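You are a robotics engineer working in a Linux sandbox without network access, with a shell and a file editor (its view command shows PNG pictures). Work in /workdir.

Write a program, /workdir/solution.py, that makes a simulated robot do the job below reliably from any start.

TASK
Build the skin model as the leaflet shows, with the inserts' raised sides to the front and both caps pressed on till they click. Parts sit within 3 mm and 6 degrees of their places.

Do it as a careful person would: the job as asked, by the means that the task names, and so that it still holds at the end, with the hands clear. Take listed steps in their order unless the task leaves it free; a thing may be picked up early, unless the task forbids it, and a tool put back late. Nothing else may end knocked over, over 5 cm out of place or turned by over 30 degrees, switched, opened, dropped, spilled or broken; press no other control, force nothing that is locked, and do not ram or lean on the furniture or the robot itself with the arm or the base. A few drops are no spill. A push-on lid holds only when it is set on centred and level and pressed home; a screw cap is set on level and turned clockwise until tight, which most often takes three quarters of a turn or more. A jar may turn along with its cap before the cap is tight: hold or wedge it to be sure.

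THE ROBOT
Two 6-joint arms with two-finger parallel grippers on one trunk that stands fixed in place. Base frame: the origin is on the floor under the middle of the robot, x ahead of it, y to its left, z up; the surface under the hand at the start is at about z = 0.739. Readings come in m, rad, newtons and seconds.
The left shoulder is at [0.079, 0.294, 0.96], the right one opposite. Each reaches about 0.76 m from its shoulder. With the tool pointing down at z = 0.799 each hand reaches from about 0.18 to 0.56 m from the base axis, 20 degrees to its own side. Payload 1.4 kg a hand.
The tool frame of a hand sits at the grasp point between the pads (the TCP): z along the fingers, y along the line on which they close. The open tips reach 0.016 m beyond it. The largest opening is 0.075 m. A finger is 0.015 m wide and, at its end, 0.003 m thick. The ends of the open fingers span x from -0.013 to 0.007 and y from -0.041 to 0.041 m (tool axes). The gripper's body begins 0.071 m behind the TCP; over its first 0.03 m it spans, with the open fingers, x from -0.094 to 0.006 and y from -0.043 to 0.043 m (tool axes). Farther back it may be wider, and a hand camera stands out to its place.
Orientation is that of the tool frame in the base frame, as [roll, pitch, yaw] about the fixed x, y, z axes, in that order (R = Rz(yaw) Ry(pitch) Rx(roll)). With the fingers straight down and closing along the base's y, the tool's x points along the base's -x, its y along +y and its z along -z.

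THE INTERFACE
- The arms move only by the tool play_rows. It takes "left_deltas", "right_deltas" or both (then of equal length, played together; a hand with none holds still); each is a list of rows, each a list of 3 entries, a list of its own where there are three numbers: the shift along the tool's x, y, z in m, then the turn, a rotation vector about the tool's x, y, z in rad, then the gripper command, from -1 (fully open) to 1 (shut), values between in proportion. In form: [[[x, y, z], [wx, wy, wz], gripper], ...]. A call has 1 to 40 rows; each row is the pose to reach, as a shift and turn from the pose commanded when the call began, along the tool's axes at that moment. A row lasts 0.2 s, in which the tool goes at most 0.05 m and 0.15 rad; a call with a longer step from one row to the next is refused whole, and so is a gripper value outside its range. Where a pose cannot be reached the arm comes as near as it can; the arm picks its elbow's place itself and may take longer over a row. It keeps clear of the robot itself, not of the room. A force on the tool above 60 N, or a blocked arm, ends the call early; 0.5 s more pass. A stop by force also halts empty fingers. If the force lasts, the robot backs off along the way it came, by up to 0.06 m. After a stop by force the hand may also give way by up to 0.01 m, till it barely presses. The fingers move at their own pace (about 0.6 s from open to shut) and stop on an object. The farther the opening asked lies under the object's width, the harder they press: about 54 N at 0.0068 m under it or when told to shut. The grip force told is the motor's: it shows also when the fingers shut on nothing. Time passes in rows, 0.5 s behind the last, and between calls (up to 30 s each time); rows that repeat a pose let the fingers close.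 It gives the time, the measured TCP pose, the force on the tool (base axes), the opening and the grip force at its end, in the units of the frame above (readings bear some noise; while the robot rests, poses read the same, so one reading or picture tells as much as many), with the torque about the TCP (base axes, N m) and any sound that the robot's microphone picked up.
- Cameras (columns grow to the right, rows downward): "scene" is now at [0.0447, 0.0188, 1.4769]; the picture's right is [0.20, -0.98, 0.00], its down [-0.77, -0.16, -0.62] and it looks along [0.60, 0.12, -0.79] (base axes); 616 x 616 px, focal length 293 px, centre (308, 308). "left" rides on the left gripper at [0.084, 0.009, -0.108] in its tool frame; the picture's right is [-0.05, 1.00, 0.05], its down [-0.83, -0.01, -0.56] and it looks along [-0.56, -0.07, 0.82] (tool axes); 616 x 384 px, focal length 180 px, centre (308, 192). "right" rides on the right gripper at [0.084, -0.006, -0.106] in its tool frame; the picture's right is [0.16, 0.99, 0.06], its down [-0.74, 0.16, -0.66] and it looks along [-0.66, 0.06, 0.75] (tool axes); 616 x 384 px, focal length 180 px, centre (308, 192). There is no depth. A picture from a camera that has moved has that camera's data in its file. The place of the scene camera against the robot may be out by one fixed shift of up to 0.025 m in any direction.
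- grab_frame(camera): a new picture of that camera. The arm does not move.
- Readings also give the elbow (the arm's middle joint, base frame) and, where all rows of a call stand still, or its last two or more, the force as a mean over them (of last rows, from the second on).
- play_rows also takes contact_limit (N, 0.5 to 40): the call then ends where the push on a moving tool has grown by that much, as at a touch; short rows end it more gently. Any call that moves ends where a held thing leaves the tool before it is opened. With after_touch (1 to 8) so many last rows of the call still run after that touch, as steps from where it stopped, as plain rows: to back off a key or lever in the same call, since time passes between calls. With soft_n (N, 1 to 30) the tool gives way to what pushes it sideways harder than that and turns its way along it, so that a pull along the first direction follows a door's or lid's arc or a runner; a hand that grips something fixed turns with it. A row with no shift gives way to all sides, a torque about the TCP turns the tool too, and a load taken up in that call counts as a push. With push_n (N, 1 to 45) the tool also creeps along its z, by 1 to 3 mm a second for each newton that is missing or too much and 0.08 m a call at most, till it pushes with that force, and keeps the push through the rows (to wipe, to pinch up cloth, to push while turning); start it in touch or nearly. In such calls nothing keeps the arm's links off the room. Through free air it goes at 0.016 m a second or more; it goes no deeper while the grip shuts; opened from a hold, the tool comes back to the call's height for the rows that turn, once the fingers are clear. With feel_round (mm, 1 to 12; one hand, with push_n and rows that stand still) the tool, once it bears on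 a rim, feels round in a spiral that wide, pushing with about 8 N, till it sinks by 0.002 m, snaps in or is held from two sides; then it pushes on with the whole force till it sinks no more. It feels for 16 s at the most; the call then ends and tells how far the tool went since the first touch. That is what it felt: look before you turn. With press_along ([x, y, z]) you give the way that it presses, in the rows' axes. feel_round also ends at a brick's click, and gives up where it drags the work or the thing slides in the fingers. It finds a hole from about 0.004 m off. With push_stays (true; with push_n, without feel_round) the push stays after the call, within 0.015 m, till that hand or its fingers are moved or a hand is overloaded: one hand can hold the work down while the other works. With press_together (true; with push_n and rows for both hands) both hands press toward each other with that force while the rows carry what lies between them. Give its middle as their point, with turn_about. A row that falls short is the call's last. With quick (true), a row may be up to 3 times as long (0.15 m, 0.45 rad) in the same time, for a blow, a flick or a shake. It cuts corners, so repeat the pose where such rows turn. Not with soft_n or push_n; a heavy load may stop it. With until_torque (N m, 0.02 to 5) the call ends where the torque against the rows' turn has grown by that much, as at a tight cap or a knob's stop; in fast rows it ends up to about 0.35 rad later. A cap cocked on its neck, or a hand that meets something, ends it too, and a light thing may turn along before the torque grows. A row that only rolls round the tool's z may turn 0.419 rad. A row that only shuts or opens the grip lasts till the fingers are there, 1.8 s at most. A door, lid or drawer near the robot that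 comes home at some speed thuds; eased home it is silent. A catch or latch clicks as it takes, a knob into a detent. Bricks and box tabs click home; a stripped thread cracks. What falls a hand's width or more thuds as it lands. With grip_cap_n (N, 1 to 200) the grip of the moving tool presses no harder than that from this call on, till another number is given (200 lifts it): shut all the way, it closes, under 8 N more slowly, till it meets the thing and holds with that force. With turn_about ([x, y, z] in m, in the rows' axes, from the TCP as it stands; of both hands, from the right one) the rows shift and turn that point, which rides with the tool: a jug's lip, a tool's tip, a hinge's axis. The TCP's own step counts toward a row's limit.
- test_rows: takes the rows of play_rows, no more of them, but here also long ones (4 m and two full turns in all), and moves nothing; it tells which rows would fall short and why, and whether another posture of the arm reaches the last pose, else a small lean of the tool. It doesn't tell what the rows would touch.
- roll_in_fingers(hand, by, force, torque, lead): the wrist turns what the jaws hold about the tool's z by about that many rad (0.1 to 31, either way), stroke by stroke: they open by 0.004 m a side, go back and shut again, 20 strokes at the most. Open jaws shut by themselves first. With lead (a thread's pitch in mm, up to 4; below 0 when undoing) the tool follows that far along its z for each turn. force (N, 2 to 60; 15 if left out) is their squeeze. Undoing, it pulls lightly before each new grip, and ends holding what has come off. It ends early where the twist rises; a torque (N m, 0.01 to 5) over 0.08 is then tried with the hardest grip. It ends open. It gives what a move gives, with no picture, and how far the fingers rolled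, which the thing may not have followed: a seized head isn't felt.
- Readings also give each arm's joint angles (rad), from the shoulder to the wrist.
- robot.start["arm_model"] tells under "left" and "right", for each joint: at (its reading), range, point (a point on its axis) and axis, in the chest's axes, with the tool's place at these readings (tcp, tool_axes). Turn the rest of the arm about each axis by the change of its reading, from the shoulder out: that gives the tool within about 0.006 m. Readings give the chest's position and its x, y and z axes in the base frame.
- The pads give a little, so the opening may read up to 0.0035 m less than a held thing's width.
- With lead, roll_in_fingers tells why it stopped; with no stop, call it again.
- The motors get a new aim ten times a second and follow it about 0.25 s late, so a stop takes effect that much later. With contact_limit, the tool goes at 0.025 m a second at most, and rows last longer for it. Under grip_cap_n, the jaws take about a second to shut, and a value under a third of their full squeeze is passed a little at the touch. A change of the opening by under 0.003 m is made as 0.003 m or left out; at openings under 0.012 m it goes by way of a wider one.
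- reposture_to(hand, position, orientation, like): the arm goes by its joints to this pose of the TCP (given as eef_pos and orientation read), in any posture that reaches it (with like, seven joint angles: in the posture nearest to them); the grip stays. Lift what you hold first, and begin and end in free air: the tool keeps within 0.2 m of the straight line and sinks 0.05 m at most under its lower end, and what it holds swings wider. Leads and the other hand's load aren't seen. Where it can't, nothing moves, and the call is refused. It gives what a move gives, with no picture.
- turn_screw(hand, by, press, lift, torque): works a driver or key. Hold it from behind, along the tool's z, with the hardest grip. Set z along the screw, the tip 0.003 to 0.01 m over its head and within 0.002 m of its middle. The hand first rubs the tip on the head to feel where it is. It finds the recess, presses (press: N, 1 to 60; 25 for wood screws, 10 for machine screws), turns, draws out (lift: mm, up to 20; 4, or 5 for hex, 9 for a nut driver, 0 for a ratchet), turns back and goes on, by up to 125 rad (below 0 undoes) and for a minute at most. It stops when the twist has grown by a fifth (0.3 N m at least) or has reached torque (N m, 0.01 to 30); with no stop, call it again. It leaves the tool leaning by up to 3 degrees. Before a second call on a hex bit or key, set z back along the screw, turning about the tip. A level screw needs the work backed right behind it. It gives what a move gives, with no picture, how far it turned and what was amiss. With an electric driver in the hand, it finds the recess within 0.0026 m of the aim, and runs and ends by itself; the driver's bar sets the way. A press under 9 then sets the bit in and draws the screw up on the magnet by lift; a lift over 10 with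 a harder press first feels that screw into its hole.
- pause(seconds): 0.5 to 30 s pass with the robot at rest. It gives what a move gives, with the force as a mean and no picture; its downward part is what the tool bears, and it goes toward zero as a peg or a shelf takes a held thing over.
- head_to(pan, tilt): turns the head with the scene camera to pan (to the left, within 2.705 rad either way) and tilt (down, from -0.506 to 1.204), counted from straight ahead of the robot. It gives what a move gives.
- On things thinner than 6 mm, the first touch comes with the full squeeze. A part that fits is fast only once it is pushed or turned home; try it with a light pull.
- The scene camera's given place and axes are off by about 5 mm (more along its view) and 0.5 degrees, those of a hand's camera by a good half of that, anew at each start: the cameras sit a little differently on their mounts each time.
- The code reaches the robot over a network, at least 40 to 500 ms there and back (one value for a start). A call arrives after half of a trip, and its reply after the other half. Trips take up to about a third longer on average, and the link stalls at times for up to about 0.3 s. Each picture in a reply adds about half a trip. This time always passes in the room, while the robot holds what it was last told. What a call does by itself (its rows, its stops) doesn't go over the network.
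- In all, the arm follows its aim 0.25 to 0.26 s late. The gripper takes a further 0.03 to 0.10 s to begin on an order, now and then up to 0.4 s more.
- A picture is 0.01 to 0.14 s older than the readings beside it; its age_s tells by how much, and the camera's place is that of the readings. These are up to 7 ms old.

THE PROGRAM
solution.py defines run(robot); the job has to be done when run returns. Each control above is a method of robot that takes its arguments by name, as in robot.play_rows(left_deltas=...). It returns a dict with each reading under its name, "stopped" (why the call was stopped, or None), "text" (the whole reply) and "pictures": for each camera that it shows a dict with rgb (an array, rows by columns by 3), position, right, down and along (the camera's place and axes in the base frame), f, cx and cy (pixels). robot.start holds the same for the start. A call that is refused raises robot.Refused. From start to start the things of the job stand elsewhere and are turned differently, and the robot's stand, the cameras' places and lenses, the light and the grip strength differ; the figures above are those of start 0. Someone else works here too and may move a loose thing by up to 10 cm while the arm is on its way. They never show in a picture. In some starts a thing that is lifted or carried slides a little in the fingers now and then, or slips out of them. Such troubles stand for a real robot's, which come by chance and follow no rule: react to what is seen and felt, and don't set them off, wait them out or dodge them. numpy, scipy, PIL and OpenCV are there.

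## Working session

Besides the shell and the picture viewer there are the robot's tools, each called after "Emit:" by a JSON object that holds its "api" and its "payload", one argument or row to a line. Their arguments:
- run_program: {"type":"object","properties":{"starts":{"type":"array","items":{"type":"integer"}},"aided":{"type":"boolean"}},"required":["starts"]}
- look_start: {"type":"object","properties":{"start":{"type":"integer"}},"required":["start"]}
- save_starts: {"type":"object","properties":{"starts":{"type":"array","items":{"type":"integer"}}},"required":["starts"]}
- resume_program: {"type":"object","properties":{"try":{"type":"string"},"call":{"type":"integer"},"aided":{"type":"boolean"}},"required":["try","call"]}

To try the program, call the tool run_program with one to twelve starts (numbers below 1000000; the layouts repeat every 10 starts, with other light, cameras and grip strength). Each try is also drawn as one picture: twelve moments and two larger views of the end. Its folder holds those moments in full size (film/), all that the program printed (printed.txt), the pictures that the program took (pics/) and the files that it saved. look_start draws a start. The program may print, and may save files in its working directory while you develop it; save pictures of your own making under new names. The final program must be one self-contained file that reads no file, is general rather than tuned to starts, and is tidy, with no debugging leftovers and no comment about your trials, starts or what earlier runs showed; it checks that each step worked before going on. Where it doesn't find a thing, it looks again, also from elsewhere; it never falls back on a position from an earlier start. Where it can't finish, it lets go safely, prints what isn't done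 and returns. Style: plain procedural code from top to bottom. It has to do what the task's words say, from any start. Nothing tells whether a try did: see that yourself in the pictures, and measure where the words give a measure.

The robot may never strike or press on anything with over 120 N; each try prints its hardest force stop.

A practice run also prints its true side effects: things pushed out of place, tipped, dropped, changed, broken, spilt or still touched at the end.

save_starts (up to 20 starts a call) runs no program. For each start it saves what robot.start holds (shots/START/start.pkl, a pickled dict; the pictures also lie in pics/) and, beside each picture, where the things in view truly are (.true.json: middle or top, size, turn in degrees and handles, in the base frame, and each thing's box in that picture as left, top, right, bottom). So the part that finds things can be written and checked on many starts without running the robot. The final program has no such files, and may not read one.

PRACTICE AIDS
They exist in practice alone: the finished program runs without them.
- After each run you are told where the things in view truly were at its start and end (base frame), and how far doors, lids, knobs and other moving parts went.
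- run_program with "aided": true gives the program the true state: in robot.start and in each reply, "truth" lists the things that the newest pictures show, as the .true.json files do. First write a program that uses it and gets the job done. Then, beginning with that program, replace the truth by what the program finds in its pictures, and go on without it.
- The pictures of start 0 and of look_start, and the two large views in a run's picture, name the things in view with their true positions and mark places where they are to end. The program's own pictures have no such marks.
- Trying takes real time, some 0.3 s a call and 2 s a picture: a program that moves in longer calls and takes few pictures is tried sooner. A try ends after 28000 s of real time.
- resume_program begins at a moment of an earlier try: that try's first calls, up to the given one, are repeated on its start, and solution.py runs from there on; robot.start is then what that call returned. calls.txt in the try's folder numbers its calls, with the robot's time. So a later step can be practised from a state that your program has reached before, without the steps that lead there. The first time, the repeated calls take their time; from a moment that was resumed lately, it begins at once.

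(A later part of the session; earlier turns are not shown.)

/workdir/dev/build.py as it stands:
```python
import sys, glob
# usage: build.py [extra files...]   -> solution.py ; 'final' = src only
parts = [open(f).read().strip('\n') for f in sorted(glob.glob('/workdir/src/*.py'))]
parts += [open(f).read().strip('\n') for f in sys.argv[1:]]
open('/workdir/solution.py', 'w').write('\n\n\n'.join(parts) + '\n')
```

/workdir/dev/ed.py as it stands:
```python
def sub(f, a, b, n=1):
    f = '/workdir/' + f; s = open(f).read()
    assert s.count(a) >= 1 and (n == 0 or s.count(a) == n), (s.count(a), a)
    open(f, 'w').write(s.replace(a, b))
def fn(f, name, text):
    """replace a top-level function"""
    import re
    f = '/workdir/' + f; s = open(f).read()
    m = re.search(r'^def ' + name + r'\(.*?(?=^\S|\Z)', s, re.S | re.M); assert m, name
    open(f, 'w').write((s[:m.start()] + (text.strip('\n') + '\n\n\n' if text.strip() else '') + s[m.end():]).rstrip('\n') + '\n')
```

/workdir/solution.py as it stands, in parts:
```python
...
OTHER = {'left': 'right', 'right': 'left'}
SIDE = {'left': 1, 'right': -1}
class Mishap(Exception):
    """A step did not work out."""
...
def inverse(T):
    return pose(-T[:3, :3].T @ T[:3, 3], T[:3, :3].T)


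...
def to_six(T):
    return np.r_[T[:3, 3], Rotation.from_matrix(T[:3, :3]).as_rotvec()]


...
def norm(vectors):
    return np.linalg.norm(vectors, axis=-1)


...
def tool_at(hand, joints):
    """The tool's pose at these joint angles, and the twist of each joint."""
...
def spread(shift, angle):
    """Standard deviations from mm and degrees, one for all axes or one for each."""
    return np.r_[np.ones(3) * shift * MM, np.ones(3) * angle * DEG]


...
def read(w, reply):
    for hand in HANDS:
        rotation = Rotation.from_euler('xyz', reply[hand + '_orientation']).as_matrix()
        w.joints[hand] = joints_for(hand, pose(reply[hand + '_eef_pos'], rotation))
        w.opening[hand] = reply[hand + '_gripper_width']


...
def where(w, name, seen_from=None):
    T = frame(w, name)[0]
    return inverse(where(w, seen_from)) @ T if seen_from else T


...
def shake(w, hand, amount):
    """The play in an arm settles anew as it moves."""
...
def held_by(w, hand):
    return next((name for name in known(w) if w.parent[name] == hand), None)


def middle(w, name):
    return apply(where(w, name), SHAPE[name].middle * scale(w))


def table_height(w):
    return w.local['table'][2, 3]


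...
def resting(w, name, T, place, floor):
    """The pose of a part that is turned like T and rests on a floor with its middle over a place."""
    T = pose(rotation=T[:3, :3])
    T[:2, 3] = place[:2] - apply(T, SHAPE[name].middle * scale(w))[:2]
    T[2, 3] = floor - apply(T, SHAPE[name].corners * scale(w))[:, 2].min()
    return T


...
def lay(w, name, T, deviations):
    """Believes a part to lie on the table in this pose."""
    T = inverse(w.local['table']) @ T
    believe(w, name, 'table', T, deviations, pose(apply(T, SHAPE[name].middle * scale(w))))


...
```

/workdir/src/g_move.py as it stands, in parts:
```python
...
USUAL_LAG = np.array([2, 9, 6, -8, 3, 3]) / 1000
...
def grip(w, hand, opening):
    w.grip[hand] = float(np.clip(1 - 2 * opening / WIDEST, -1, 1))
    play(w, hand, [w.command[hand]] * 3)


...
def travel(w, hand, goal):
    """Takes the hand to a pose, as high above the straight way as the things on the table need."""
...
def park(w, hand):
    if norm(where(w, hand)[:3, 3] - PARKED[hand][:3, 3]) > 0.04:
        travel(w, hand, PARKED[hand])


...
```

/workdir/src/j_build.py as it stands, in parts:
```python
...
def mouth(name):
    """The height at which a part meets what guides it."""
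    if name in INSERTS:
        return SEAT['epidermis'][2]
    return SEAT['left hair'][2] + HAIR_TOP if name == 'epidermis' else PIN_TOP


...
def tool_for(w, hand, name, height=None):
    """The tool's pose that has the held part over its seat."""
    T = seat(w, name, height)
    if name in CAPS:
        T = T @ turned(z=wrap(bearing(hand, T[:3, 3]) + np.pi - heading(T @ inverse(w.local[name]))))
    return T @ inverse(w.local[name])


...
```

```bash
cd /workdir && cat src/g_move.py src/h_look.py
```

```text
# ---------------------------------------------------------------- moving
# Friction keeps each joint short of its command and lets it jump in small moves. So every precise
# move is the same stroke from above; how far the joints lag at its end is learnt and allowed for.

STROKE = 25 * MM
RUN_UP = np.array([-0.012, 0, 0, 0, -0.015, -0.02])
USUAL_LAG = np.array([2, 9, 6, -8, 3, 3]) / 1000
PARKED = {hand: pointing((0.25, 0.5 * SIDE[hand], 0.98), 0, 0) for hand in HANDS}


def take_over_arms(w):
    w.command, w.heard = dict(w.joints), ''
    w.grip, w.lag = dict.fromkeys(HANDS, -1.), dict.fromkeys(HANDS, USUAL_LAG)


def as_read(w, hand, T):
    """The joint readings at which the tool truly has this pose."""
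    return joints_for(hand, T @ inverse(w.local[hand])) - w.numbers[hand + ' joints']


def reachable(w, hand, T, spare=0.):
    joints = as_read(w, hand, T)
    return np.minimum(joints - JOINT_LOW, JOINT_HIGH - joints).min() > spare


def bearing(hand, place):
    return np.arctan2(place[1] - SHOULDER[hand][1], place[0] - SHOULDER[hand][0])


def within_reach(w, hand, T):
    """The pose, drawn toward the shoulder as far as the elbow needs."""
    inward = pose(5 * MM * unit((SHOULDER[hand] - T[:3, 3]) * [1, 1, 0]))
    for _ in range(40):
        if as_read(w, hand, T)[2] > JOINT_LOW[2] - 0.08:
            break
        T = inward @ T
    return T


def cells(points):
    return tuple(np.clip(((points[:, :2] - GRID[0, 0, :2]) / CELL).round().astype(int), 0, np.array(GRID.shape[:2]) - 1).T)


def relief(w, without, margin):
    """A map of how high the table and the parts on it reach, widened by a margin."""
    heights = np.full(GRID.shape[:2], table_height(w), np.float32)
    for name in known(w):
        if name != without and w.parent[name] != without and w.parent[name] not in HANDS:
            points = apply(where(w, name), SHAPE[name].skin * scale(w))
            np.maximum.at(heights, cells(points), np.float32(points[:, 2]))
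    heights = cv2.morphologyEx(heights, cv2.MORPH_CLOSE, np.ones((3, 3)))
    width = 2 * round(margin / CELL) + 1
    return cv2.dilate(heights, cv2.getStructuringElement(cv2.MORPH_ELLIPSE, (width, width)))


def gripper_points(opening):
    return np.concatenate([points + [0, share * opening, 0] for points, share in GRIPPER_SKIN])


def lift_needed(heights, T, points):
    points = apply(T, points)
    return (heights[cells(points)] - points[:, 2]).max()


def play(w, hand, commands, **options):
    """Plays commanded joint angles as rows, and checks that a held part is still in the fingers."""
    before, opening, load = w.joints[hand], w.opening[hand], held_by(w, hand)
    for first in range(0, len(commands), 40):
        batch = commands[first:first + 40]
        back = inverse(tool_at(hand, w.command[hand])[0])
        steps = [to_six(back @ tool_at(hand, command)[0]).tolist() for command in batch]
        reply = w.robot.play_rows(**{hand + '_deltas': [[six[:3], six[3:], w.grip[hand]] for six in steps]}, **options)
        read(w, reply)
        w.command[hand] = w.joints[hand] if reply['stopped'] else batch[-1]
        w.heard += reply['text']
        if reply['stopped']:
            break
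    shake(w, hand, 0.02 + norm(np.array(commands) - w.lag[hand] - before).max() / 1.5 + norm(w.joints[hand] - before) / 0.3)
    if load and w.opening[hand] < 0.6 * opening:
        lay(w, load, resting(w, load, np.eye(4), middle(w, load), table_height(w)), spread(30, 30))
        w.sure.discard(load)
        w.lag[hand] = USUAL_LAG
        raise Mishap(f'the {load} slipped out of the fingers')
    if reply['stopped'] and not options:
        raise Mishap(f'the {hand} arm was stopped: {reply["stopped"]}')


def grip(w, hand, opening):
    w.grip[hand] = float(np.clip(1 - 2 * opening / WIDEST, -1, 1))
    play(w, hand, [w.command[hand]] * 3)


def line(hand, start, end, pace):
    """Joint angles that take the tool straight from start to end, by about pace in a row."""
    one, two = tool_at(hand, start)[0][:3, 3], tool_at(hand, end)[0][:3, 3]
    rows = int(max(norm(two - one) / pace, norm((end - start) * [1, 1, 0.6, 1, 1, 1]) / 0.08)) + 1
    commands = []
    for share in np.arange(1, rows + 1) / rows:
        share = (share + share * share * (3 - 2 * share)) / 2
        T = tool_at(hand, start + share * (end - start))[0]
        T[:3, 3] = one + share * (two - one)
        commands.append(np.clip(joints_for(hand, T), JOINT_LOW - [0, 0, 0.15, 0.02, 0.02, 0.02], JOINT_HIGH + 0.02))
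    return commands


def route(w, hand, goals, pace):
    commands = [w.command[hand]]
    for goal in goals:
        commands += line(hand, commands[-1], as_read(w, hand, goal) + w.lag[hand], pace)
    return commands


def move(w, hand, *goals, pace=10 * MM, **options):
    commands = route(w, hand, goals, pace)
    play(w, hand, commands[1:] + commands[-1:], **options)


def come_down(w, hand, goal, by_way_of=(), deeper=0., learn=1.):
    """The stroke down to a pose. It may go on deeper, into touch; then it teaches nothing about the lag."""
    top, half, end = (as_read(w, hand, within_reach(w, hand, shifted(z=height) @ goal)) + w.lag[hand]
                      for height in (STROKE, STROKE / 2, -deeper))
    commands = route(w, hand, by_way_of, 22 * MM)
    commands += line(hand, commands[-1], top + RUN_UP, 13 * MM)
    commands += [top + RUN_UP, (top + RUN_UP + half) / 2, half]
    commands += list(np.linspace(half, end, int((STROKE / 2 + deeper) / (5 * MM)) + 2)[1:])
    play(w, hand, commands[1:] + [end])
    if not deeper:
        w.lag[hand] = w.lag[hand] + learn * (np.clip(end - w.joints[hand], -0.15, 0.15) - w.lag[hand])


def travel(w, hand, goal):
    """Takes the hand to a pose, as high above the straight way as the things on the table need."""
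    load, start = held_by(w, hand), where(w, hand)
    points = gripper_points(w.opening[hand])
    for name in known(w):
        if load and load in (name, w.parent[name]):
            points = np.r_[points, apply(where(w, name, hand), SHAPE[name].skin * scale(w))]
    heights = np.maximum(relief(w, load, 15 * MM), table_height(w) + 15 * MM)
    way = line(hand, joints_for(hand, start), joints_for(hand, goal), 10 * MM)
    needs = np.array([lift_needed(heights, tool_at(hand, joints)[0], points) for joints in way]) + 15 * MM
    shares = np.arange(1, len(way) + 1) / len(way)
    lifts = [(first, max(((needs - first * (1 - shares)) / shares).max(), STROKE)) for first in np.arange(0, 0.2, 0.01)]
    first, last = min(lifts, key=sum)
    come_down(w, hand, goal, [within_reach(w, hand, shifted(z=first) @ start), within_reach(w, hand, shifted(z=last) @ goal)])


def park(w, hand):
    if norm(where(w, hand)[:3, 3] - PARKED[hand][:3, 3]) > 0.04:
        travel(w, hand, PARKED[hand])


def make_way(w, hand, place):
    """Sends the other hand off if it is where this one has to work."""
    if SIDE[hand] * (place[1] - where(w, OTHER[hand])[1, 3]) < 0.24:
        park(w, OTHER[hand])
# ---------------------------------------------------------------- looking

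def look(w, camera):
    """Takes a picture and follows the known parts in it."""
    picture = w.robot.grab_frame(camera=camera)['pictures'][camera]
    view = make_view(camera + ' camera', picture)
    if view.camera not in w.local:
        believe(w, view.camera, None, camera_pose(picture), spread(12, 0.7))
    view.seen = track(w, view, [name for name in known(w) if name in w.sure])
    return view


def nearer_hand(place):
    return 'left' if place[1] > 0.02 else 'right'


def viewpoint(w, hand, place, swing=0., height=55 * MM):
    """A pose from which the hand's camera sees a place just under the fingertips."""
    yaw = 0.6 * bearing(hand, place) + swing
    heights, points = relief(w, None, 10 * MM), gripper_points(WIDEST)
    for pitch in np.arange(0 if norm(place - SHOULDER[hand]) < 0.33 else 15, 46, 5) * DEG:
        T = pointing(place + turn(yaw * UP) @ [0.5 * height, 0, height], yaw, pitch)
        T = shifted(z=max(0, lift_needed(heights, T, points) + 15 * MM)) @ T
        if reachable(w, hand, shifted(z=STROKE) @ T, 0.05):
            break
    return within_reach(w, hand, T)


def look_at(w, hand, place, swing=0., height=55 * MM):
    make_way(w, hand, place)
    travel(w, hand, viewpoint(w, hand, place, swing, height))
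    if w.grip[hand] > -1:
        grip(w, hand, WIDEST)
    return look(w, hand)


def spot(w, view, names, toppled):
    """Searches a picture from afar for these parts."""
    for name in names:
        if name not in w.local and find(w, view, name, toppled=toppled):
            unsettle(w, name, 2)
            if not small(name):
                w.sure.add(name)


def seek(w, names, toppled=True):
    """Searches for parts with the head's camera, and for what that does not show with the hands' cameras."""
    for hand in HANDS:
        park(w, hand)
    spot(w, look(w, 'scene'), names, toppled)
    places = [(x, y) for x in (0.56, 0.36) for y in (0.36, -0.24, 0.06, -0.42, 0.52)]
    for x, y in places:
        if any(name not in w.local for name in names):
            place = np.array([x, y, table_height(w)])
            spot(w, look_at(w, nearer_hand(place), place, height=0.16), names, toppled)


def locate(w, name):
    """Makes sure from close by where a part lies and how it is turned."""
    for swing in np.array([0, 0, 25, -25, 0, 40, -40, 0]) * DEG:
        if name not in w.local:
            seek(w, [name])
        if name not in w.local:
            break
        place = middle(w, name)
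        view = look_at(w, nearer_hand(place), place, swing)
        if view.seen.get(name) and (name in CAPS or pattern(w, view, name, where(w, name, view.camera), []) > 0):
            return
        if not (find(w, view, name, place) or find(w, view, name, place, 0.14)):
            forget(w, name)
        elif norm(middle(w, name) - place) < 0.04:
            w.sure.add(name)
            return
    raise Mishap(f'the {name} was not found')


def survey(w):
    """Finds the parts, and learns how the hands' cameras sit."""
    for hand in HANDS:
        fit = match(w, make_view(hand + ' camera', w.robot.start['pictures'][hand]), 'fingers')
        if sound(fit):
            accept(w, fit)
    w.robot.head_to(pan=0.1, tilt=0.95)
    seek(w, PARTS, toppled=False)
    for hand in HANDS:
        places = [middle(w, name) for name in known(w) if name == 'stand' or nearer_hand(middle(w, name)) == hand]
        if places:
            look_at(w, hand, np.mean(places, axis=0), height=0.13)
    w.trays = []
    for side in (1, -1):
        group = [name for name in known(w) if side * (middle(w, name)[1] - middle(w, 'stand')[1]) > 0.1]
        if group:
            points = np.concatenate([apply(where(w, name), SHAPE[name].corners) for name in group])
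            centre, size, angle = cv2.minAreaRect(np.float32(points[:, :2]))
            w.trays.append((shifted(*centre) @ turned(z=angle * DEG), np.array(size) / 2))
```

```bash
cd /workdir && cat src/i_handle.py src/j_build.py dev/dbg.py dev/lib.py dev/ed.py dev/show.py; cat tmp/opt.py
```

```text
# ---------------------------------------------------------------- picking up and putting down

def holds(w, hand, name):
    """The poses of the tool on a part with which it can be fitted, best first, and the width between the fingers."""
    if name in LAYERS:
        x, z, pitches = {'muscle': (16 * SIDE[hand], 5.5, (24, 19)), 'fat': (4 * SIDE[hand], 10, (14, 22, 7)),
                         'dermis': (-14 * SIDE[hand], 18, (10, 20, 0)), 'epidermis': (0, 3.5, (10, 18, 2))}[name]
        tips, yaws, width = (x, 0, z), [0 if hand == 'left' else 180], 2 * SIZE[name][1]
    elif name in INSERTS:
        tips, yaws, pitches, width = (0, 0.5, 23), [90], (18, 25, 10, 32), 2 * SIZE[name][0]
    else:
        ahead = (bearing(hand, middle(w, name)) - heading(where(w, name))) / DEG
        tips, yaws, pitches, width = (0, 0, 2.5), ahead + np.array([0, 30, -30, 60, -60, 90]), (10, 17, 24), 2 * SIZE[name][0]
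    size = MM * scale(w)
    return [pointing(np.array(tips) * size, yaw * DEG, pitch * DEG) for yaw in yaws for pitch in pitches], width * size


def plan_pick(w, name, T, spare=0., heights=None):
    """A hand, a pose, an opening and a width with which a part that stands like T can be taken for fitting."""
    if tilt(T) > 12 * DEG:
        return None
    heights = relief(w, name, 2.5 * MM) if heights is None else heights
    first = nearer_hand(T[:3, 3])
    for hand, twist, slack in product((first, OTHER[first]), (0, 6, -6, 12, -12), (24 * MM, 12 * MM)):
        poses, width = holds(w, hand, name)
        for hold in poses:
            goal = T @ turned(z=twist * DEG) @ hold
            if (all(reachable(w, hand, shifted(z=z) @ goal, spare) for z in (0, STROKE))
                    and lift_needed(heights, goal, gripper_points(width + slack)) < 1.5 * MM):
                return hand, inverse(T) @ goal, width + slack, width
    return None


def pick(w, name, hand, hold, opening, width):
    """Takes a part in this hold and lifts it."""
    make_way(w, hand, middle(w, name))
    for attempt in range(3):
        aim = where(w, name) @ hold
        travel(w, hand, within_reach(w, hand, shifted(z=STROKE) @ aim))
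        grip(w, hand, opening)
        if not look(w, hand).seen.get(name):
            w.sure.discard(name)
            raise Mishap(f'the {name} is not where it was')
        if norm((where(w, name) @ hold - aim)[:3, 3]) < 6 * MM:
            break
    for attempt in range(3):
        come_down(w, hand, where(w, name) @ hold, learn=0.8)
        if norm((where(w, name) @ hold - where(w, hand))[:3, 3]) < 2 * MM:
            break
    grip(w, hand, 0)
    if not -4 * MM < w.opening[hand] - width < 2 * MM:
        grip(w, hand, opening)
        w.sure.discard(name)
        raise Mishap(f'the fingers missed the {name}')
    T = where(w, name, hand)
    if name != 'stand':
        axis = T[:3, np.abs(T[1, :3]).argmax()]
        square = np.cross(T[:3, 2], T[:3, 2] * [1, 0, 1]) if name in CAPS else np.cross(axis, [0, np.sign(axis[1]), 0])
        T = turned(*square) @ T
        T[1, 3] -= apply(T, SHAPE[name].middle * scale(w))[1]
    believe(w, name, hand, T, spread(0.5, 0.5))
    unsettle(w, name, 2)
    move(w, hand, within_reach(w, hand, shifted(z=STROKE) @ where(w, hand)), pace=6 * MM)


def let_go(w, hand, gap=10 * MM):
    """Opens the fingers by a gap and lifts them clear."""
    grip(w, hand, w.opening[hand] + gap)
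    w.lag[hand] = USUAL_LAG
    move(w, hand, within_reach(w, hand, shifted(z=35 * MM) @ where(w, hand)))


def put(w, hand, name, T):
    """Sets the held part down in this pose."""
    make_way(w, hand, T[:3, 3])
    goal = T @ inverse(w.local[name])
    travel(w, hand, shifted(z=(25 if name == 'stand' else 12) * MM) @ goal)
    unsettle(w, name, 1)
    look(w, hand)
    goal = T @ inverse(w.local[name])
    come_down(w, hand, shifted(z=8 * MM) @ goal)
    move(w, hand, goal, pace=3 * MM)
    w.lag[hand] = (w.lag[hand] + USUAL_LAG) / 2
    move(w, hand, shifted(z=-2 * MM) @ goal, pace=3 * MM)
    lay(w, name, T, spread((4, 4, 2), (1, 1, 4)))
    let_go(w, hand, 16 * MM)


def tray_distance(w, points):
    """How far points lie outside the space that the parts take up on the trays."""
    return np.min([np.ones(len(points))] + [(np.abs(apply(inverse(T), points))[:, :2] - half).max(1)
                                            for T, half in w.trays], axis=0)


def bring_stand(w):
    """Carries the stand by a pin to a free place where both hands can work on it."""
    for _ in range(4):
        T = where(w, 'stand')
        if abs(T[0, 3] - 0.345) < 0.04 and abs(T[1, 3] - 0.03) < 0.07 and abs(wrap(heading(T) + np.pi / 2)) < 0.2:
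            return
        locate(w, 'stand')
        T, heights = where(w, 'stand'), relief(w, 'stand', 20 * MM)

        def cost(site):
            points = apply(site, SHAPE['stand'].skin * scale(w))
            return (norm(site[:2, 3] - (0.34, 0.02)) + 10 * max(0, 0.06 - tray_distance(w, points).min())
                    + 10 * (heights[cells(points)].max() - table_height(w)))

        site = min((shifted(x, y, table_height(w)) @ turned(z=-np.pi / 2)
                    for x in (0.32, 0.33, 0.34, 0.36) for y in np.arange(-0.02, 0.081, 0.01)), key=cost)
        hand = nearer_hand(T[:3, 3])
        pin = np.array([*PINS[hand == 'right'], 80]) * MM * scale(w)
        ahead = (bearing(hand, apply(T, pin)) - heading(T) + bearing(hand, apply(site, pin)) - heading(site)) / 2
        options = [pointing(pin, ahead + swing * DEG, pitch * DEG) @ shifted(z=TIP)
                   for swing in (0, -25, 25, -50, 50) for pitch in (30, 38, 46)]
        options = [hold for hold in options
                   if all(reachable(w, hand, shifted(z=z) @ at @ hold, 0.05) for at in (T, site) for z in (0, 0.06))]
        if not options:
            raise Mishap('the stand is out of reach')
        pick(w, 'stand', hand, options[0], 45 * MM, 6 * MM * scale(w))
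        come_down(w, hand, shifted(z=30 * MM) @ T @ inverse(w.local['stand']))
        put(w, hand, 'stand', site)
        locate(w, 'stand')
    raise Mishap('the stand could not be brought within reach')


def pull(w, name):
    """Hooks the open fingertips behind a far layer and draws it near enough to be taken."""
    T, size = where(w, name), np.array(SIZE[name]) * MM * scale(w)
    hand = nearer_hand(T[:3, 3])
    outward = turn(bearing(hand, T[:3, 3]) * UP)[:, 0]
    side = np.sign(T[:3, 1] @ outward)
    bare = np.zeros(GRID.shape[:2])
    distance = next((d for d in np.arange(0.01, 0.2, 0.005)
                     if plan_pick(w, name, T @ shifted(y=-side * d), 0.02, bare)), 0.05) + 8 * MM
    depth = min(size[2] - 5 * MM, 14 * MM)
    for pitch in np.arange(10, 52, 4) * DEG:
        hook = pointing((0, side * (size[1] + 6 * MM / np.cos(pitch) + depth * np.tan(pitch)), size[2] - depth),
                        side * np.pi / 2, pitch)
        behind = shifted(y=side * 5 * MM) @ hook
        if reachable(w, hand, shifted(z=STROKE) @ T @ behind):
            break
    travel(w, hand, shifted(z=STROKE) @ T @ behind)
    if not look(w, hand).seen.get(name):
        raise Mishap(f'the {name} is not where it was')
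    T = where(w, name)
    come_down(w, hand, T @ behind)
    w.lag[hand] = np.array([0, -8, 8, -4, 0, 0]) / 1000
    end = T @ shifted(y=-side * distance)
    move(w, hand, end @ hook, pace=6 * MM)
    lay(w, name, end, spread((6, 6, 1), (0.3, 0.3, 5)))
    w.lag[hand] = USUAL_LAG
    move(w, hand, shifted(z=35 * MM) @ end @ behind)


def fetch(w, name):
    """Gets a part into a hand, in a hold with which it can be fitted; gives that hand."""
    for _ in range(6):
        locate(w, name)
        plan = plan_pick(w, name, where(w, name))
        if plan:
            pick(w, name, *plan)
            return plan[0]
        if name in LAYERS:
            pull(w, name)
    raise Mishap(f'the {name} could not be taken')
# ---------------------------------------------------------------- building

def seat(w, name, height=None):
    """Where a part belongs, or the pose straight over that with its underside at this height of the stand."""
    x, y, z = SEAT[name]
    base = 'dermis' if name in INSERTS else 'stand'
    place = np.array([x, y, (z if height is None else height) - (SEAT[base][2] if base in SEAT else 0)])
    return where(w, base) @ pose(place * MM * scale(w))


def mouth(name):
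    """The height at which a part meets what guides it."""
    if name in INSERTS:
        return SEAT['epidermis'][2]
    return SEAT['left hair'][2] + HAIR_TOP if name == 'epidermis' else PIN_TOP


def watch(w, hand, name):
    """Puts a hand beside the stand so that its camera sees the work near the picture's side."""
    side, T = SIDE[hand], where(w, 'stand')
    x = -side * 0.195 + (0.3 * SEAT[name][0] * MM + side * 0.015 if small(name) else 0)
    goal = T @ pointing((x, 0.015, 0.105), np.pi / 2 - side * 15 * DEG, 25 * DEG)
    goal = shifted(z=max(0, lift_needed(relief(w, None, 10 * MM), goal, gripper_points(0)) + 10 * MM)) @ goal
    if w.grip[hand] < 0.5:
        grip(w, hand, 14 * MM)
    if norm(goal[:3, 3] - where(w, hand)[:3, 3]) > 12 * MM:
        travel(w, hand, goal)


def tool_for(w, hand, name, height=None):
    """The tool's pose that has the held part over its seat."""
    T = seat(w, name, height)
    if name in CAPS:
        T = T @ turned(z=wrap(bearing(hand, T[:3, 3]) + np.pi - heading(T @ inverse(w.local[name]))))
    return T @ inverse(w.local[name])


def offset(w, name):
    """How far a part is off its seat: sideways at the worse end, and upward."""
    T = inverse(seat(w, name)) @ where(w, name)
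    arm = 0 if name in CAPS else 10 * MM if name in INSERTS else 45 * MM
    return norm(T[:2, 3]) + arm * abs(heading(T)), T[2, 3]


def line_up(w, hand, name):
    """Brings the held part just over its way in, as seen by both hands' cameras."""
    for attempt in range(6):
        unsettle(w, name, 0.2 if attempt else 1)
        unsettle(w, 'stand', 0.1 if attempt else 1)
        views = [look(w, OTHER[hand]), look(w, hand)]
        if not any(view.seen.get(part) for view in views for part in ['stand'] + w.done):
            w.sure.discard('stand')
            raise Mishap('the stand is not where it was')
        if not any(view.seen.get(name) for view in views):
            raise Mishap(f'the {name} has shifted in the fingers')
        if attempt and offset(w, name)[0] < 1.2 * MM:
            return
        for learn in (1, 0.6):
            come_down(w, hand, tool_for(w, hand, name, mouth(name) + 6), learn=learn)


def enter(w, hand, name):
    """Strokes down till the part goes in, trying round about the place that was seen."""
    for attempt in range(24):
        if attempt % 4 == 0:
            line_up(w, hand, name)
        aside = w.random.normal(size=2) * min(0.25 * attempt, 0.8) * MM
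        goal = shifted(*aside) @ tool_for(w, hand, name, mouth(name) + 6)
        come_down(w, hand, goal, deeper=(14 if small(name) else 19) * MM)
        if mouth(name) - SEAT[name][2] - offset(w, name)[1] / MM / scale(w) > (3.5 if small(name) else 7):
            return
        come_down(w, hand, goal, learn=0.5)
    raise Mishap(f'the {name} does not go in')


def fit_in(w, hand, name):
    travel(w, hand, tool_for(w, hand, name, mouth(name) + 22))
    watch(w, OTHER[hand], name)
    enter(w, hand, name)
    goal = tool_for(w, hand, name)
    if name in CAPS:
        w.heard = ''
        for depth in (5, 10, 15, 20, 30, 40):
            move(w, hand, shifted(z=-depth * MM) @ goal, pace=4 * MM)
            if 'click' in w.heard:
                break
        move(w, hand, goal)
    else:
        lift = lift_needed(relief(w, name, 0), goal, gripper_points(w.opening[hand] + 4 * MM)) + 2 * MM
        move(w, hand, shifted(z=max(lift, 0)) @ goal, pace=5 * MM)
    believe(w, name, 'stand', inverse(where(w, 'stand')) @ seat(w, name), spread((0.6, 0.6, 4), 2 if small(name) else 0.6))
    let_go(w, hand)
    unsettle(w, 'stand', 1)
    views = [look(w, OTHER[hand]), look(w, hand)]
    if not any(view.seen.get(name) for view in views) or max(offset(w, name)) > 2.5 * MM:
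        raise Mishap(f'the {name} is not in its place')


def run(robot):
    w = new_world(robot)
    take_over_arms(w)
    w.done = []
    survey(w)
    build(w)


def build(w):
    for name in STEPS:
        if name not in w.done:
            step(w, name)


def step(w, name):
    for attempt in range(3):
        try:
            bring_stand(w)
            fit_in(w, fetch(w, name), name)
            w.done.append(name)
            return
        except Mishap as mishap:
            print('MISHAP', mishap)
            if attempt == 2 or any(held_by(w, hand) for hand in HANDS):
                raise
# ---- dev only
import pickle, traceback, time as _time
np.set_printoptions(precision=2, suppress=True, linewidth=220)
D = SimpleNamespace(n=0, log=[], truth=[], depth=0, fits=[], t=0, last=None, calls=[], checkpoints={})
def _snap(w):
    return pickle.dumps({k: v for k, v in vars(w).items() if k != 'robot'})
def _p(*a): D.lines.append(f'{D.n:4d} ' + ' ' * D.depth + ' '.join(map(str, a)))
D.lines = []
_print = print
def print(*a): _p('##', *a)
def _tn(t):
    n = t['name'].replace('skin model ', '').replace(' layer', '').replace(' insert', '').replace(' cap', '')
    return 'hair' if n.startswith('hair') else n
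class _Spy:
    def __init__(s, r): s.r = r; s.start = r.start; s.Refused = r.Refused
    def __getattr__(s, k):
        def f(**kw):
            D.n += 1; r = getattr(s.r, k)(**kw)
            if k == 'grab_frame': D.truth = r.get('truth', [])
            else:
                D.last = r; D.t = r.get('time_s', D.t)
                D.calls.append((D.n, k, kw, {a: b for a, b in r.items() if a not in ('pictures', 'truth')}))
                odd = [l for l in r.get('text', '').split('\n') if l and not l.startswith(('left_', 'right_', 'time_s', 'chest', 'head pan', 'left joints', 'right joints'))]
                if odd or r.get('stopped'): _p('!!', r.get('stopped'), odd)
            return r
        return f
def _wrap(name, after=None):
    f = globals().get(name)
    if f is None: return
    def g(w, *a, **k):
        if not after: _p(name, *[x for x in a if isinstance(x, str)]); D.depth += 1
        try: r = f(w, *a, **k)
        finally: D.depth -= not after
        if after: after(w, r, *a, **k)
        return r
    globals()[name] = g
def _moved(tag):
    def after(w, r, hand, *a, **k):
        goal = a[0] if tag == 'down' else a[-1]; T = where(w, hand); n = held_by(w, hand); s = ''
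        if n in SEAT and 'stand' in w.local and (n not in INSERTS or 'dermis' in w.done):
            e = to_six(inverse(seat(w, n, mouth(n))) @ where(w, n)) / spread(1, 1)
            if norm(e[:2]) < 20: s = f'rel {e.round(1)}'
        _p(tag, hand[0], (T[:3, 3] / MM).round(), 'err', ((T - goal)[:3, 3] / MM).round(1), round(norm(to_six(inverse(T) @ goal)[3:]) / DEG, 1), 'F', np.array(D.last[hand + '_wrist_force']).round(), s, 'deeper' * bool(k.get('deeper')))
    return after
for _n in 'survey seek locate bring_stand pick put pull fetch fit_in line_up enter watch let_go park rearrange set_aside press check recover press_home push_down'.split(): _wrap(_n)
_wrap('come_down', _moved('down')); _wrap('move', _moved('move'))
_wrap('grip', lambda w, r, h, o: _p('grip', h[0], round(o / MM), round(w.opening[h] / MM, 1)))
_wrap('find', lambda w, r, v, n, *a, **k: _p('find', n, r, *([(middle(w, n) / MM).round(), round(heading(where(w, n)) / DEG), round(tilt(where(w, n)) / DEG)] if r else []), *[(t['centre'], t['yaw'], t['tilt']) for t in D.truth if _tn(t) == n.replace('left ', '').replace('right ', '')]))
_wrap('match', lambda w, r, v, n, *a, **k: D.fits.append((n, r)))
_look = look
def look(w, camera, *a, **k):
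    before = _snap(w); D.fits = []; v = _look(w, camera, *a, **k); last = {}; cnt = {}
    for n, f in D.fits:
        if f: last[n] = f; cnt[n] = cnt.get(n, 0) + 1
    _p('look', camera[0], *[f"{n[:4]}{'+' if v.seen.get(n) else '-'}" + (f"({f.support:.2f} {f.colour:.2f} {f.surprise:.1f} x{cnt[n]} n{len(f.marks['line'])})" if cnt[n] > 1 else '') for n, f in last.items()])
    D.log.append((D.n, camera, before, _snap(w), D.truth)); return v
_step = step
def step(w, name):
    D.checkpoints[D.n] = (name, _snap(w)); _p('==== STEP', name, 't', D.t)
    if name == globals().get('STOP_AT'): raise KeyboardInterrupt
    return _step(w, name)
_run = run
def run(robot):
    robot = _Spy(robot); t0 = _time.process_time()
    try:
        if 'RESUME' in globals():
            D.n, s = RESUME; w = SimpleNamespace(robot=robot, **pickle.loads(s)); build(w)
        else: _run(robot)
    except BaseException:
        _p('CRASH', traceback.format_exc()[-900:])
    finally:
        open('trace.txt', 'w').write('\n'.join(D.lines) + '\n')
        pickle.dump(dict(looks=D.log, calls=D.calls, checkpoints=D.checkpoints), open('log.pkl', 'wb'))
        _print('cpu', round(_time.process_time() - t0), 'looks', len(D.log), [' '.join(l.split())[:70] for l in D.lines if '##' in l or 'CRASH' in l][-8:])
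import glob, pickle, sys, os, time, json
for f in sorted(glob.glob('/workdir/src/*.py')): exec(compile(open(f).read(), f, 'exec'))
np.set_printoptions(precision=2, suppress=True, linewidth=220)
cv2.setNumThreads(1)
def tname(t):
    n = t['name'].replace('skin model ', '').replace(' layer', '').replace(' insert', '').replace(' cap', '')
    return 'hair' if n.startswith('hair') else n
def draw(w, view, z=3, names=None, rgb=None):
    im = cv2.resize(np.clip(view.rgb, 0, 255).astype(np.uint8), None, fx=z, fy=z, interpolation=cv2.INTER_CUBIC)
    for n in names or known(w):
        m = visible_marks(view, n, where(w, w.parent[view.camera] if n == 'fingers' else n, view.camera), scale(w), screens(w, view.camera, n))
        for u in ((m['spot'] + 0.5) * z - 0.5).round().astype(int): im[u[1], u[0]] = (0, 255, 0)
    return im[..., ::-1] if view.camera[0] == 's' else im[::-1, ::-1, ::-1]
def errors(w, truth, names=None):
    out = {}
    for n in names or known(w):
        c = [t for t in truth if tname(t) == ('hair' if n in HAIRS else n)]
        if not c or n not in w.local: continue
        T = where(w, n); top = PIN_TOP if n == 'stand' else HAIR_TOP if n in HAIRS else SIZE[n][2]
        m = apply(T, [0, 0, top / 2 * MM * scale(w)]); t = min(c, key=lambda t: norm(m - t['centre']))
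        out[n] = np.r_[(m - t['centre']) / MM, 0 if n in CAPS else wrap(heading(T) - t['yaw'] * DEG) / DEG, tilt(T) / DEG - t['tilt']]
    return out
def sub(f, a, b, n=1):
    f = '/workdir/' + f; s = open(f).read()
    assert s.count(a) >= 1 and (n == 0 or s.count(a) == n), (s.count(a), a)
    open(f, 'w').write(s.replace(a, b))
def fn(f, name, text):
    """replace a top-level function"""
    import re
    f = '/workdir/' + f; s = open(f).read()
    m = re.search(r'^def ' + name + r'\(.*?(?=^\S|\Z)', s, re.S | re.M); assert m, name
    open(f, 'w').write((s[:m.start()] + (text.strip('\n') + '\n\n\n' if text.strip() else '') + s[m.end():]).rstrip('\n') + '\n')
import sys
from PIL import Image
# usage: show.py out cols scale rot file[:x0,y0,x1,y1] ...
out, cols, sc, rot = sys.argv[1], int(sys.argv[2]), float(sys.argv[3]), int(sys.argv[4])
ims = []
for a in sys.argv[5:]:
    f, _, c = a.partition(':')
    im = Image.open(f).convert('RGB')
    if c: im = im.crop(tuple(map(int, c.split(','))))
    im = im.resize((int(im.width * sc), int(im.height * sc)), Image.BICUBIC)
    if rot: im = im.rotate(rot, expand=True)
    ims.append(im)
w = max(i.width for i in ims); h = max(i.height for i in ims)
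W = Image.new('RGB', (w * min(cols, len(ims)), h * ((len(ims) + cols - 1) // cols)))
for k, i in enumerate(ims): W.paste(i, (k % cols * w, k // cols * h))
W.save(out)
STOP_AT='nerve ending'
```

```bash
cd /workdir && head -130 runs/010_start0/trace.txt | cut -c1-200
```

```text
   0 survey
   1  seek
   1   park left
   2    down l [251. 500. 992.] err [ 1.3  0.2 -3.9] 0.6 F [2. 1. 1.]  
   2   park right
   3    down r [ 250. -501.  991.] err [ 0.4 -1.1 -4.6] 0.7 F [ 2. -2.  2.]  
   4   look s
   4   find stand True [521. 102. 748.] -83 0 ([0.517, 0.113, 0.803], -83.0, 0)
   4   find muscle True [479. 359. 750.] -90 0 ([0.471, 0.369, 0.752], -90.0, 0)
   4   find fat True [561. 356. 756.] -92 0 ([0.555, 0.368, 0.757], -92.0, 0)
   4   find dermis True [646. 356. 759.] -90 0 ([0.64, 0.367, 0.763], -90.0, 0)
   4   find epidermis True [ 622. -187.  750.] -92 0 ([0.625, -0.178, 0.75], -91.0, 0)
   4   find mole True [ 543. -164.  746.] 180 0 ([0.54, -0.154, 0.751], -90.0, 0)
   4   find pimple True [ 541. -213.  748.] -4 0 ([0.541, -0.204, 0.751], -90.0, 0)
   4   find nerve ending True [ 460. -213.  760.] -99 0 ([0.461, -0.205, 0.761], -92.0, 0)
   4   find sweat gland True [ 460. -162.  762.] -97 0 ([0.461, -0.154, 0.761], -93.0, 0)
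   4   find oil gland True [ 461. -261.  760.] -95 0 ([0.461, -0.254, 0.761], -93.0, 0)
   4   find right hair True [ 539. -261.  760.] -90 0 ([0.54, -0.104, 0.782], -86.0, 0) ([0.541, -0.253, 0.782], -91.0, 0)
   4   find left hair True [ 538. -113.  763.] -92 0 ([0.54, -0.104, 0.782], -86.0, 0) ([0.541, -0.253, 0.782], -91.0, 0)
   5  down l [607. 296. 892.] err [-1.6  2.  -6.3] 1.0 F [ 6. -0.  1.]  
   6  look l fat+ derm+ stan+
   7  down r [ 575. -149.  896.] err [-0.3 -0.8 -3.2] 0.5 F [5. 1. 0.]  
   8  look r epid+ stan+
   8 ==== STEP muscle t 26.8
   8 bring_stand
   8  locate stand
   9   down l [534.  98. 901.] err [ 0.4 -1.6  3.4] 0.7 F [ 4. -3.  0.]  
  10   look l stan+ fat+ derm+ epid+
  10  pick stand left
  11   down l [521. 151. 850.] err [ 2.7 -1.1 10.3] 1.4 F [ 0. -1.  2.]  
  12   grip l 45 44.9
  13   look l stan+ fat+ derm+
  14   down l [519. 153. 816.] err [0.4 1.4 0.3] 0.3 F [-1.  0.  1.]  
  15   grip l 0 5.2
  16   move l [513. 152. 817.] err [ -6.    1.  -23.7] 1.9 F [ 1.  0. -5.]  
  17  down l [499. 162. 820.] err [-19.5   9.6 -25.3] 5.7 F [ 2. -0. -4.]  
  17  put left stand
  17   park right
  18    down r [ 250. -499.  998.] err [0.5 0.7 2.4] 0.8 F [ 1. -0. -0.]  
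  19   down l [324.  69. 838.] err [-7.9  5.2 -2.7] 1.7 F [-1. -0. -4.]  
  20   look l stan+ musc+ fat+
  21   down l [336.  62. 824.] err [ 3.  -1.6  0.7] 0.7 F [-1. -0. -5.]  
  22   move l [335.  62. 819.] err [ 1.9 -0.9  3.7] 0.8 F [ 0.  1. -4.]  
  23   move l [335.  63. 817.] err [ 2.1 -0.8  4.2] 0.9 F [-0.  1.  0.]  
  23   let_go left
  24    grip l 21 21.2
  25    move l [335.  62. 843.] err [ -2.8   3.1 -10.4] 1.1 F [ 0.  0. -1.]  
  25  locate stand
  25   park left
  26    down l [251. 500. 991.] err [ 0.9  0.  -4.6] 0.7 F [2. 2. 1.]  
  27   down r [341.  31. 905.] err [ 1.1 -0.9  6.1] 0.6 F [-0.  0.  2.]  
  28   look r stan+
  28 fetch muscle
  28  locate muscle
  29   down l [493. 367. 830.] err [3.3 0.6 7.7] 1.0 F [-1. -0.  2.]  
  30   grip l 75 74.8
  31   look l musc+ fat+ derm+
  31  pick muscle left
  32   down l [468. 356. 788.] err [0.6 0.1 0.5] 0.2 F [ 1. -2.  1.]  
  33   grip l 74 74.8
  34   look l musc+ fat+ derm+
  35   down l [466. 355. 763.] err [-0.9 -0.  -1. ] 0.6 F [0. 0. 1.]  
  36   grip l 0 49.6
  37   move l [459. 354. 773.] err [ -6.6  -1.4 -14.4] 1.6 F [ 0.  1. -3.]  
  37 fit_in left muscle
  38  !! None ['left hand out of reach, approached as far as the arm can: row 14 (row 14: the arm would meet the other arm; short by 0.008 m and 0.0 rad)']
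  38  down l [370. 171. 891.] err [ 48.8 159.5 -20.1] 12.3 F [ 9. 10. -9.]  
  38  watch right muscle
  39   grip r 14 14.5
  40   down r [ 330. -177.  864.] err [-0.6  0.4  0. ] 0.2 F [ 0. -1.  2.]  
  40  enter left muscle
  40   line_up left muscle
  41    look r stan+ musc+ epid+
  42    look l musc+ stan+
  43    down l [329.  37. 925.] err [ 7.9 27.9 29.7] 9.0 F [0. 0. 1.]  
  44    down l [362.  45. 889.] err [40.1 36.1 -6.3] 4.2 F [1. 0. 0.]  
  45    look r musc+ stan+(0.63 0.90 1.3 x2 n436) epid+
  46    look l musc+ stan+(0.90 1.00 3.0 x2 n196)
  47    down l [359.  46. 891.] err [37.8 36.7 -4.4] 3.7 F [ 1. -1.  4.]  
  48    down l [355.  51. 889.] err [33.9 41.7 -6.7] 2.9 F [-0. -1.  2.]  
  49    look r stan+ musc+ epid+
  50    look l musc+ stan+
  51    down l [353.  50. 888.] err [33.1 41.1 -6.8] 2.7 F [ 0. -1.  2.]  
  52    down l [352.  50. 888.] err [31.3 41.8 -6.7] 2.4 F [-0.  0.  2.]  
  53    look r musc+ stan+ epid+
  54    look l musc+ stan+
  55    down l [352.  50. 887.] err [31.1 40.8 -6.8] 2.2 F [-0.  0.  0.]  
  56    down l [352.  50. 887.] err [31.8 40.7 -6.7] 2.5 F [-0. -0.  1.]  
  57    look r musc+ stan+ epid+
  58    look l musc+ stan+
  59    down l [353.  47. 890.] err [32.7 37.8 -4.1] 2.5 F [-0.  1.  3.]  
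  60    down l [352.  50. 888.] err [31.1 41.3 -6.4] 2.5 F [ 0. -1.  1.]  
  61    look r musc+ stan+ epid+
  62    look l musc+ stan+
  63    down l [351.  50. 887.] err [31.  41.3 -6.3] 2.6 F [ 0. -0.  1.]  
  64    down l [351.  51. 887.] err [30.7 41.8 -6.4] 2.2 F [-0. -0.  2.]  
  65   down l [352.  50. 886.] err [31.5 40.9 -7.3] 2.2 F [ 2. -0. 12.]  deeper
  66   down l [352.  50. 887.] err [31.9 40.8 -6.5] 2.3 F [-0. -2.  1.]  
  67   down l [352.  50. 887.] err [31.4 41.2 -7.2] 2.7 F [ 0.  1. 14.]  deeper
  68   down l [351.  50. 887.] err [30.8 40.9 -6.6] 2.3 F [-0. -1.  1.]  
  69   down l [353.  51. 887.] err [33.3 41.6 -7.2] 2.5 F [ 0.  2. 13.]  deeper
  70   down l [352.  50. 887.] err [32.2 40.3 -6.5] 2.2 F [ 1. -0.  2.]  
  71   down l [353.  50. 887.] err [32.  39.5 -7.2] 2.4 F [ 1.  0. 12.]  deeper
  72   down l [353.  50. 887.] err [31.8 39.8 -6.4] 2.4 F [ 1. -1.  1.]  
  72   line_up left muscle
  73    look r musc+ stan+ epid+
  74    look l musc+ stan+
  75    down l [353.  45. 889.] err [33.2 37.2 -4.4] 2.4 F [ 1. -1.  3.]  
  76    down l [352.  50. 887.] err [32.3 42.2 -6.4] 2.8 F [-1.  1.  2.]  
  77    look r musc+ stan+ epid+
  78    look l musc+ stan+
  79    down l [351.  50. 887.] err [31.4 41.4 -6.2] 2.5 F [0. 0. 2.]  
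  80    down l [353.  46. 890.] err [33.2 37.6 -3.9] 2.4 F [1. 0. 3.]  
  81    look r musc+ stan+ epid+
  82    look l musc+ stan+
  83    down l [352.  50. 888.] err [31.7 41.4 -5.8] 2.7 F [-0. -0.  2.]  
  84    down l [351.  50. 887.] err [30.7 41.4 -6.2] 2.2 F [1. 0. 2.]  
  85    look r musc+ stan+ epid+
  86    look l musc+ stan+
  87    down l [352.  46. 890.] err [32.2 37.6 -3.7] 2.3 F [-0.  0.  3.]  
  88    down l [350.  50. 887.] err [30.4 41.6 -6.2] 2.4 F [-1.  1.  2.]  
  89    look r musc+ stan+ epid+
  90    look l musc+ stan+
  91    down l [353.  45. 890.] err [33.3 36.6 -3.6] 2.6 F [ 0. -1.  2.]  
  92    down l [351.  50. 887.] err [31.3 41.9 -6. ] 2.7 F [ 1. -0.  3.]  
  93    look r musc+ stan+ epid+
  94    look l musc+ stan+
  95    down l [351.  50. 887.] err [31.2 41.8 -6. ] 2.4 F [ 0. -0.  2.]  
  96    down l [351.  50. 888.] err [31.3 41.5 -5.6] 2.4 F [-0.  0.  1.]  
  97   down l [357.  41. 888.] err [35.8 33.2 -5.4] 3.8 F [ 1. -1. 12.]  deeper
```

```bash
cd /workdir/dev && cat > /tmp/e1.py <<'EOF'
from ed import *
fn('src/g_move.py', 'play', '''
def regain(w, hand):
    """After a move that ended early, commands the arm to where it stands."""
    w.command[hand], w.lag[hand] = w.joints[hand], USUAL_LAG
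    T = tool_at(hand, w.command[hand])[0]
    try:
        read(w, w.robot.reposture_to(hand=hand, position=T[:3, 3].tolist(),
                                     orientation=Rotation.from_matrix(T[:3, :3]).as_euler('xyz').tolist()))
    except w.robot.Refused:
        pass


def play(w, hand, commands):
    """Plays commanded joint angles as rows, and checks that a held part is still in the fingers."""
    before, opening, load, failed = w.joints[hand], w.opening[hand], held_by(w, hand), False
    for first in range(0, len(commands), 40):
        batch = commands[first:first + 40]
        back = inverse(tool_at(hand, w.command[hand])[0])
        steps = [to_six(back @ tool_at(hand, command)[0]).tolist() for command in batch]
        reply = w.robot.play_rows(**{hand + '_deltas': [[six[:3], six[3:], w.grip[hand]] for six in steps]})
        read(w, reply)
        w.command[hand] = batch[-1]
        w.heard += reply['text']
        failed = reply['stopped'] or 'out of reach' in reply['text']
        if failed:
            regain(w, hand)
            break
    shake(w, hand, 0.02 + norm(np.array(commands) - w.lag[hand] - before).max() / 1.5 + norm(w.joints[hand] - before) / 0.3)
    if load and w.opening[hand] < 0.6 * opening:
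        lay(w, load, resting(w, load, np.eye(4), middle(w, load), table_height(w)), spread(30, 30))
        w.sure.discard(load)
        w.lag[hand] = USUAL_LAG
        raise Mishap(f'the {load} slipped out of the fingers')
    if failed:
        raise Mishap(f'the {hand} arm did not get where it was sent')
''')
fn('src/g_move.py', 'make_way', '''
def make_way(w, hand, place, room=0.24):
    """Sends the other hand off if it is where this one has to work."""
    if SIDE[hand] * (place[1] - where(w, OTHER[hand])[1, 3]) < room:
        park(w, OTHER[hand])
''')
sub('src/j_build.py', "    travel(w, hand, tool_for(w, hand, name, mouth(name) + 22))\n", "    make_way(w, hand, middle(w, 'stand'), 0.15)\n    travel(w, hand, tool_for(w, hand, name, mouth(name) + 22))\n")
EOF
python /tmp/e1.py 2>&1 || (PYTHONPATH=/workdir/dev python /tmp/e1.py); cd /workdir && python dev/build.py dev/dbg.py tmp/opt.py; grep -n "def regain" solution.py
```

```text
Traceback (most recent call last):
  File "/tmp/e1.py", line 1, in <module>
    from ed import *
ModuleNotFoundError: No module named 'ed'
879:def regain(w, hand):
```

Emit:
{"api": "run_program", "payload": {
  "starts": [0],
  "aided": true
}}

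```text
start 0: the program ran to its end; ended at 273 s after 112 calls; force stops 0; side effects: the hand isn't clear of skin dermis; picture: runs/011_start0/film.png
truly, at the start (base frame, m): skin model stand middle [0.517, 0.113, 0.803], turned -83.0 degrees; muscle layer middle [0.471, 0.369, 0.752], turned -90.0 degrees; fat layer middle [0.555, 0.368, 0.757], turned -92.0 degrees; dermis layer middle [0.64, 0.367, 0.763], turned -90.0 degrees; epidermis layer middle [0.625, -0.178, 0.75], turned -91.0 degrees; hair follicle insert middle [0.54, -0.104, 0.782], turned -86.0 degrees; oil gland insert middle [0.461, -0.254, 0.761], turned -93.0 degrees; sweat gland insert middle [0.461, -0.154, 0.761], turned -93.0 degrees; hair follicle insert middle [0.541, -0.253, 0.782], turned -91.0 degrees; nerve ending insert middle [0.461, -0.205, 0.761], turned -92.0 degrees; mole cap middle [0.54, -0.154, 0.751], turned -90.0 degrees; pimple cap middle [0.541, -0.204, 0.751], turned -90.0 degrees; blue plug middle [0.42, -0.415, 0.745], turned 82.0 degrees; blue plug middle [0.421, -0.389, 0.745], turned 83.0 degrees; yellow plug middle [0.445, -0.432, 0.745], turned -71.0 degrees; yellow plug middle [0.447, -0.373, 0.745], turned 84.0 degrees
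truly, at the end (base frame, m): skin model stand middle [0.334, 0.022, 0.803], turned -90.0 degrees; muscle layer middle [0.334, 0.023, 0.767], turned -90.0 degrees; fat layer middle [0.334, 0.023, 0.79], turned -90.0 degrees; dermis layer middle [0.334, 0.023, 0.825], turned -90.0 degrees; epidermis layer middle [0.625, -0.178, 0.75], turned -91.0 degrees; hair follicle insert middle [0.54, -0.104, 0.782], turned -86.0 degrees; oil gland insert middle [0.461, -0.254, 0.761], turned -93.0 degrees; sweat gland insert middle [0.461, -0.154, 0.761], turned -93.0 degrees; hair follicle insert middle [0.541, -0.253, 0.782], turned -91.0 degrees; nerve ending insert middle [0.461, -0.205, 0.761], turned -92.0 degrees; mole cap middle [0.54, -0.154, 0.751], turned -90.0 degrees; pimple cap middle [0.541, -0.204, 0.751], turned -90.0 degrees; insert tray middle [0.54, -0.179, 0.745], turned -90.0 degrees; yellow plug middle [0.447, -0.373, 0.745], turned 84.0 degrees; red plug middle [0.472, -0.358, 0.745], turned -80.0 degrees; blue plug middle [0.421, -0.389, 0.745], turned 83.0 degrees
cpu 8 looks 35 ['112 CRASH Traceback (most recent call last): File "solution.py", line ']
```

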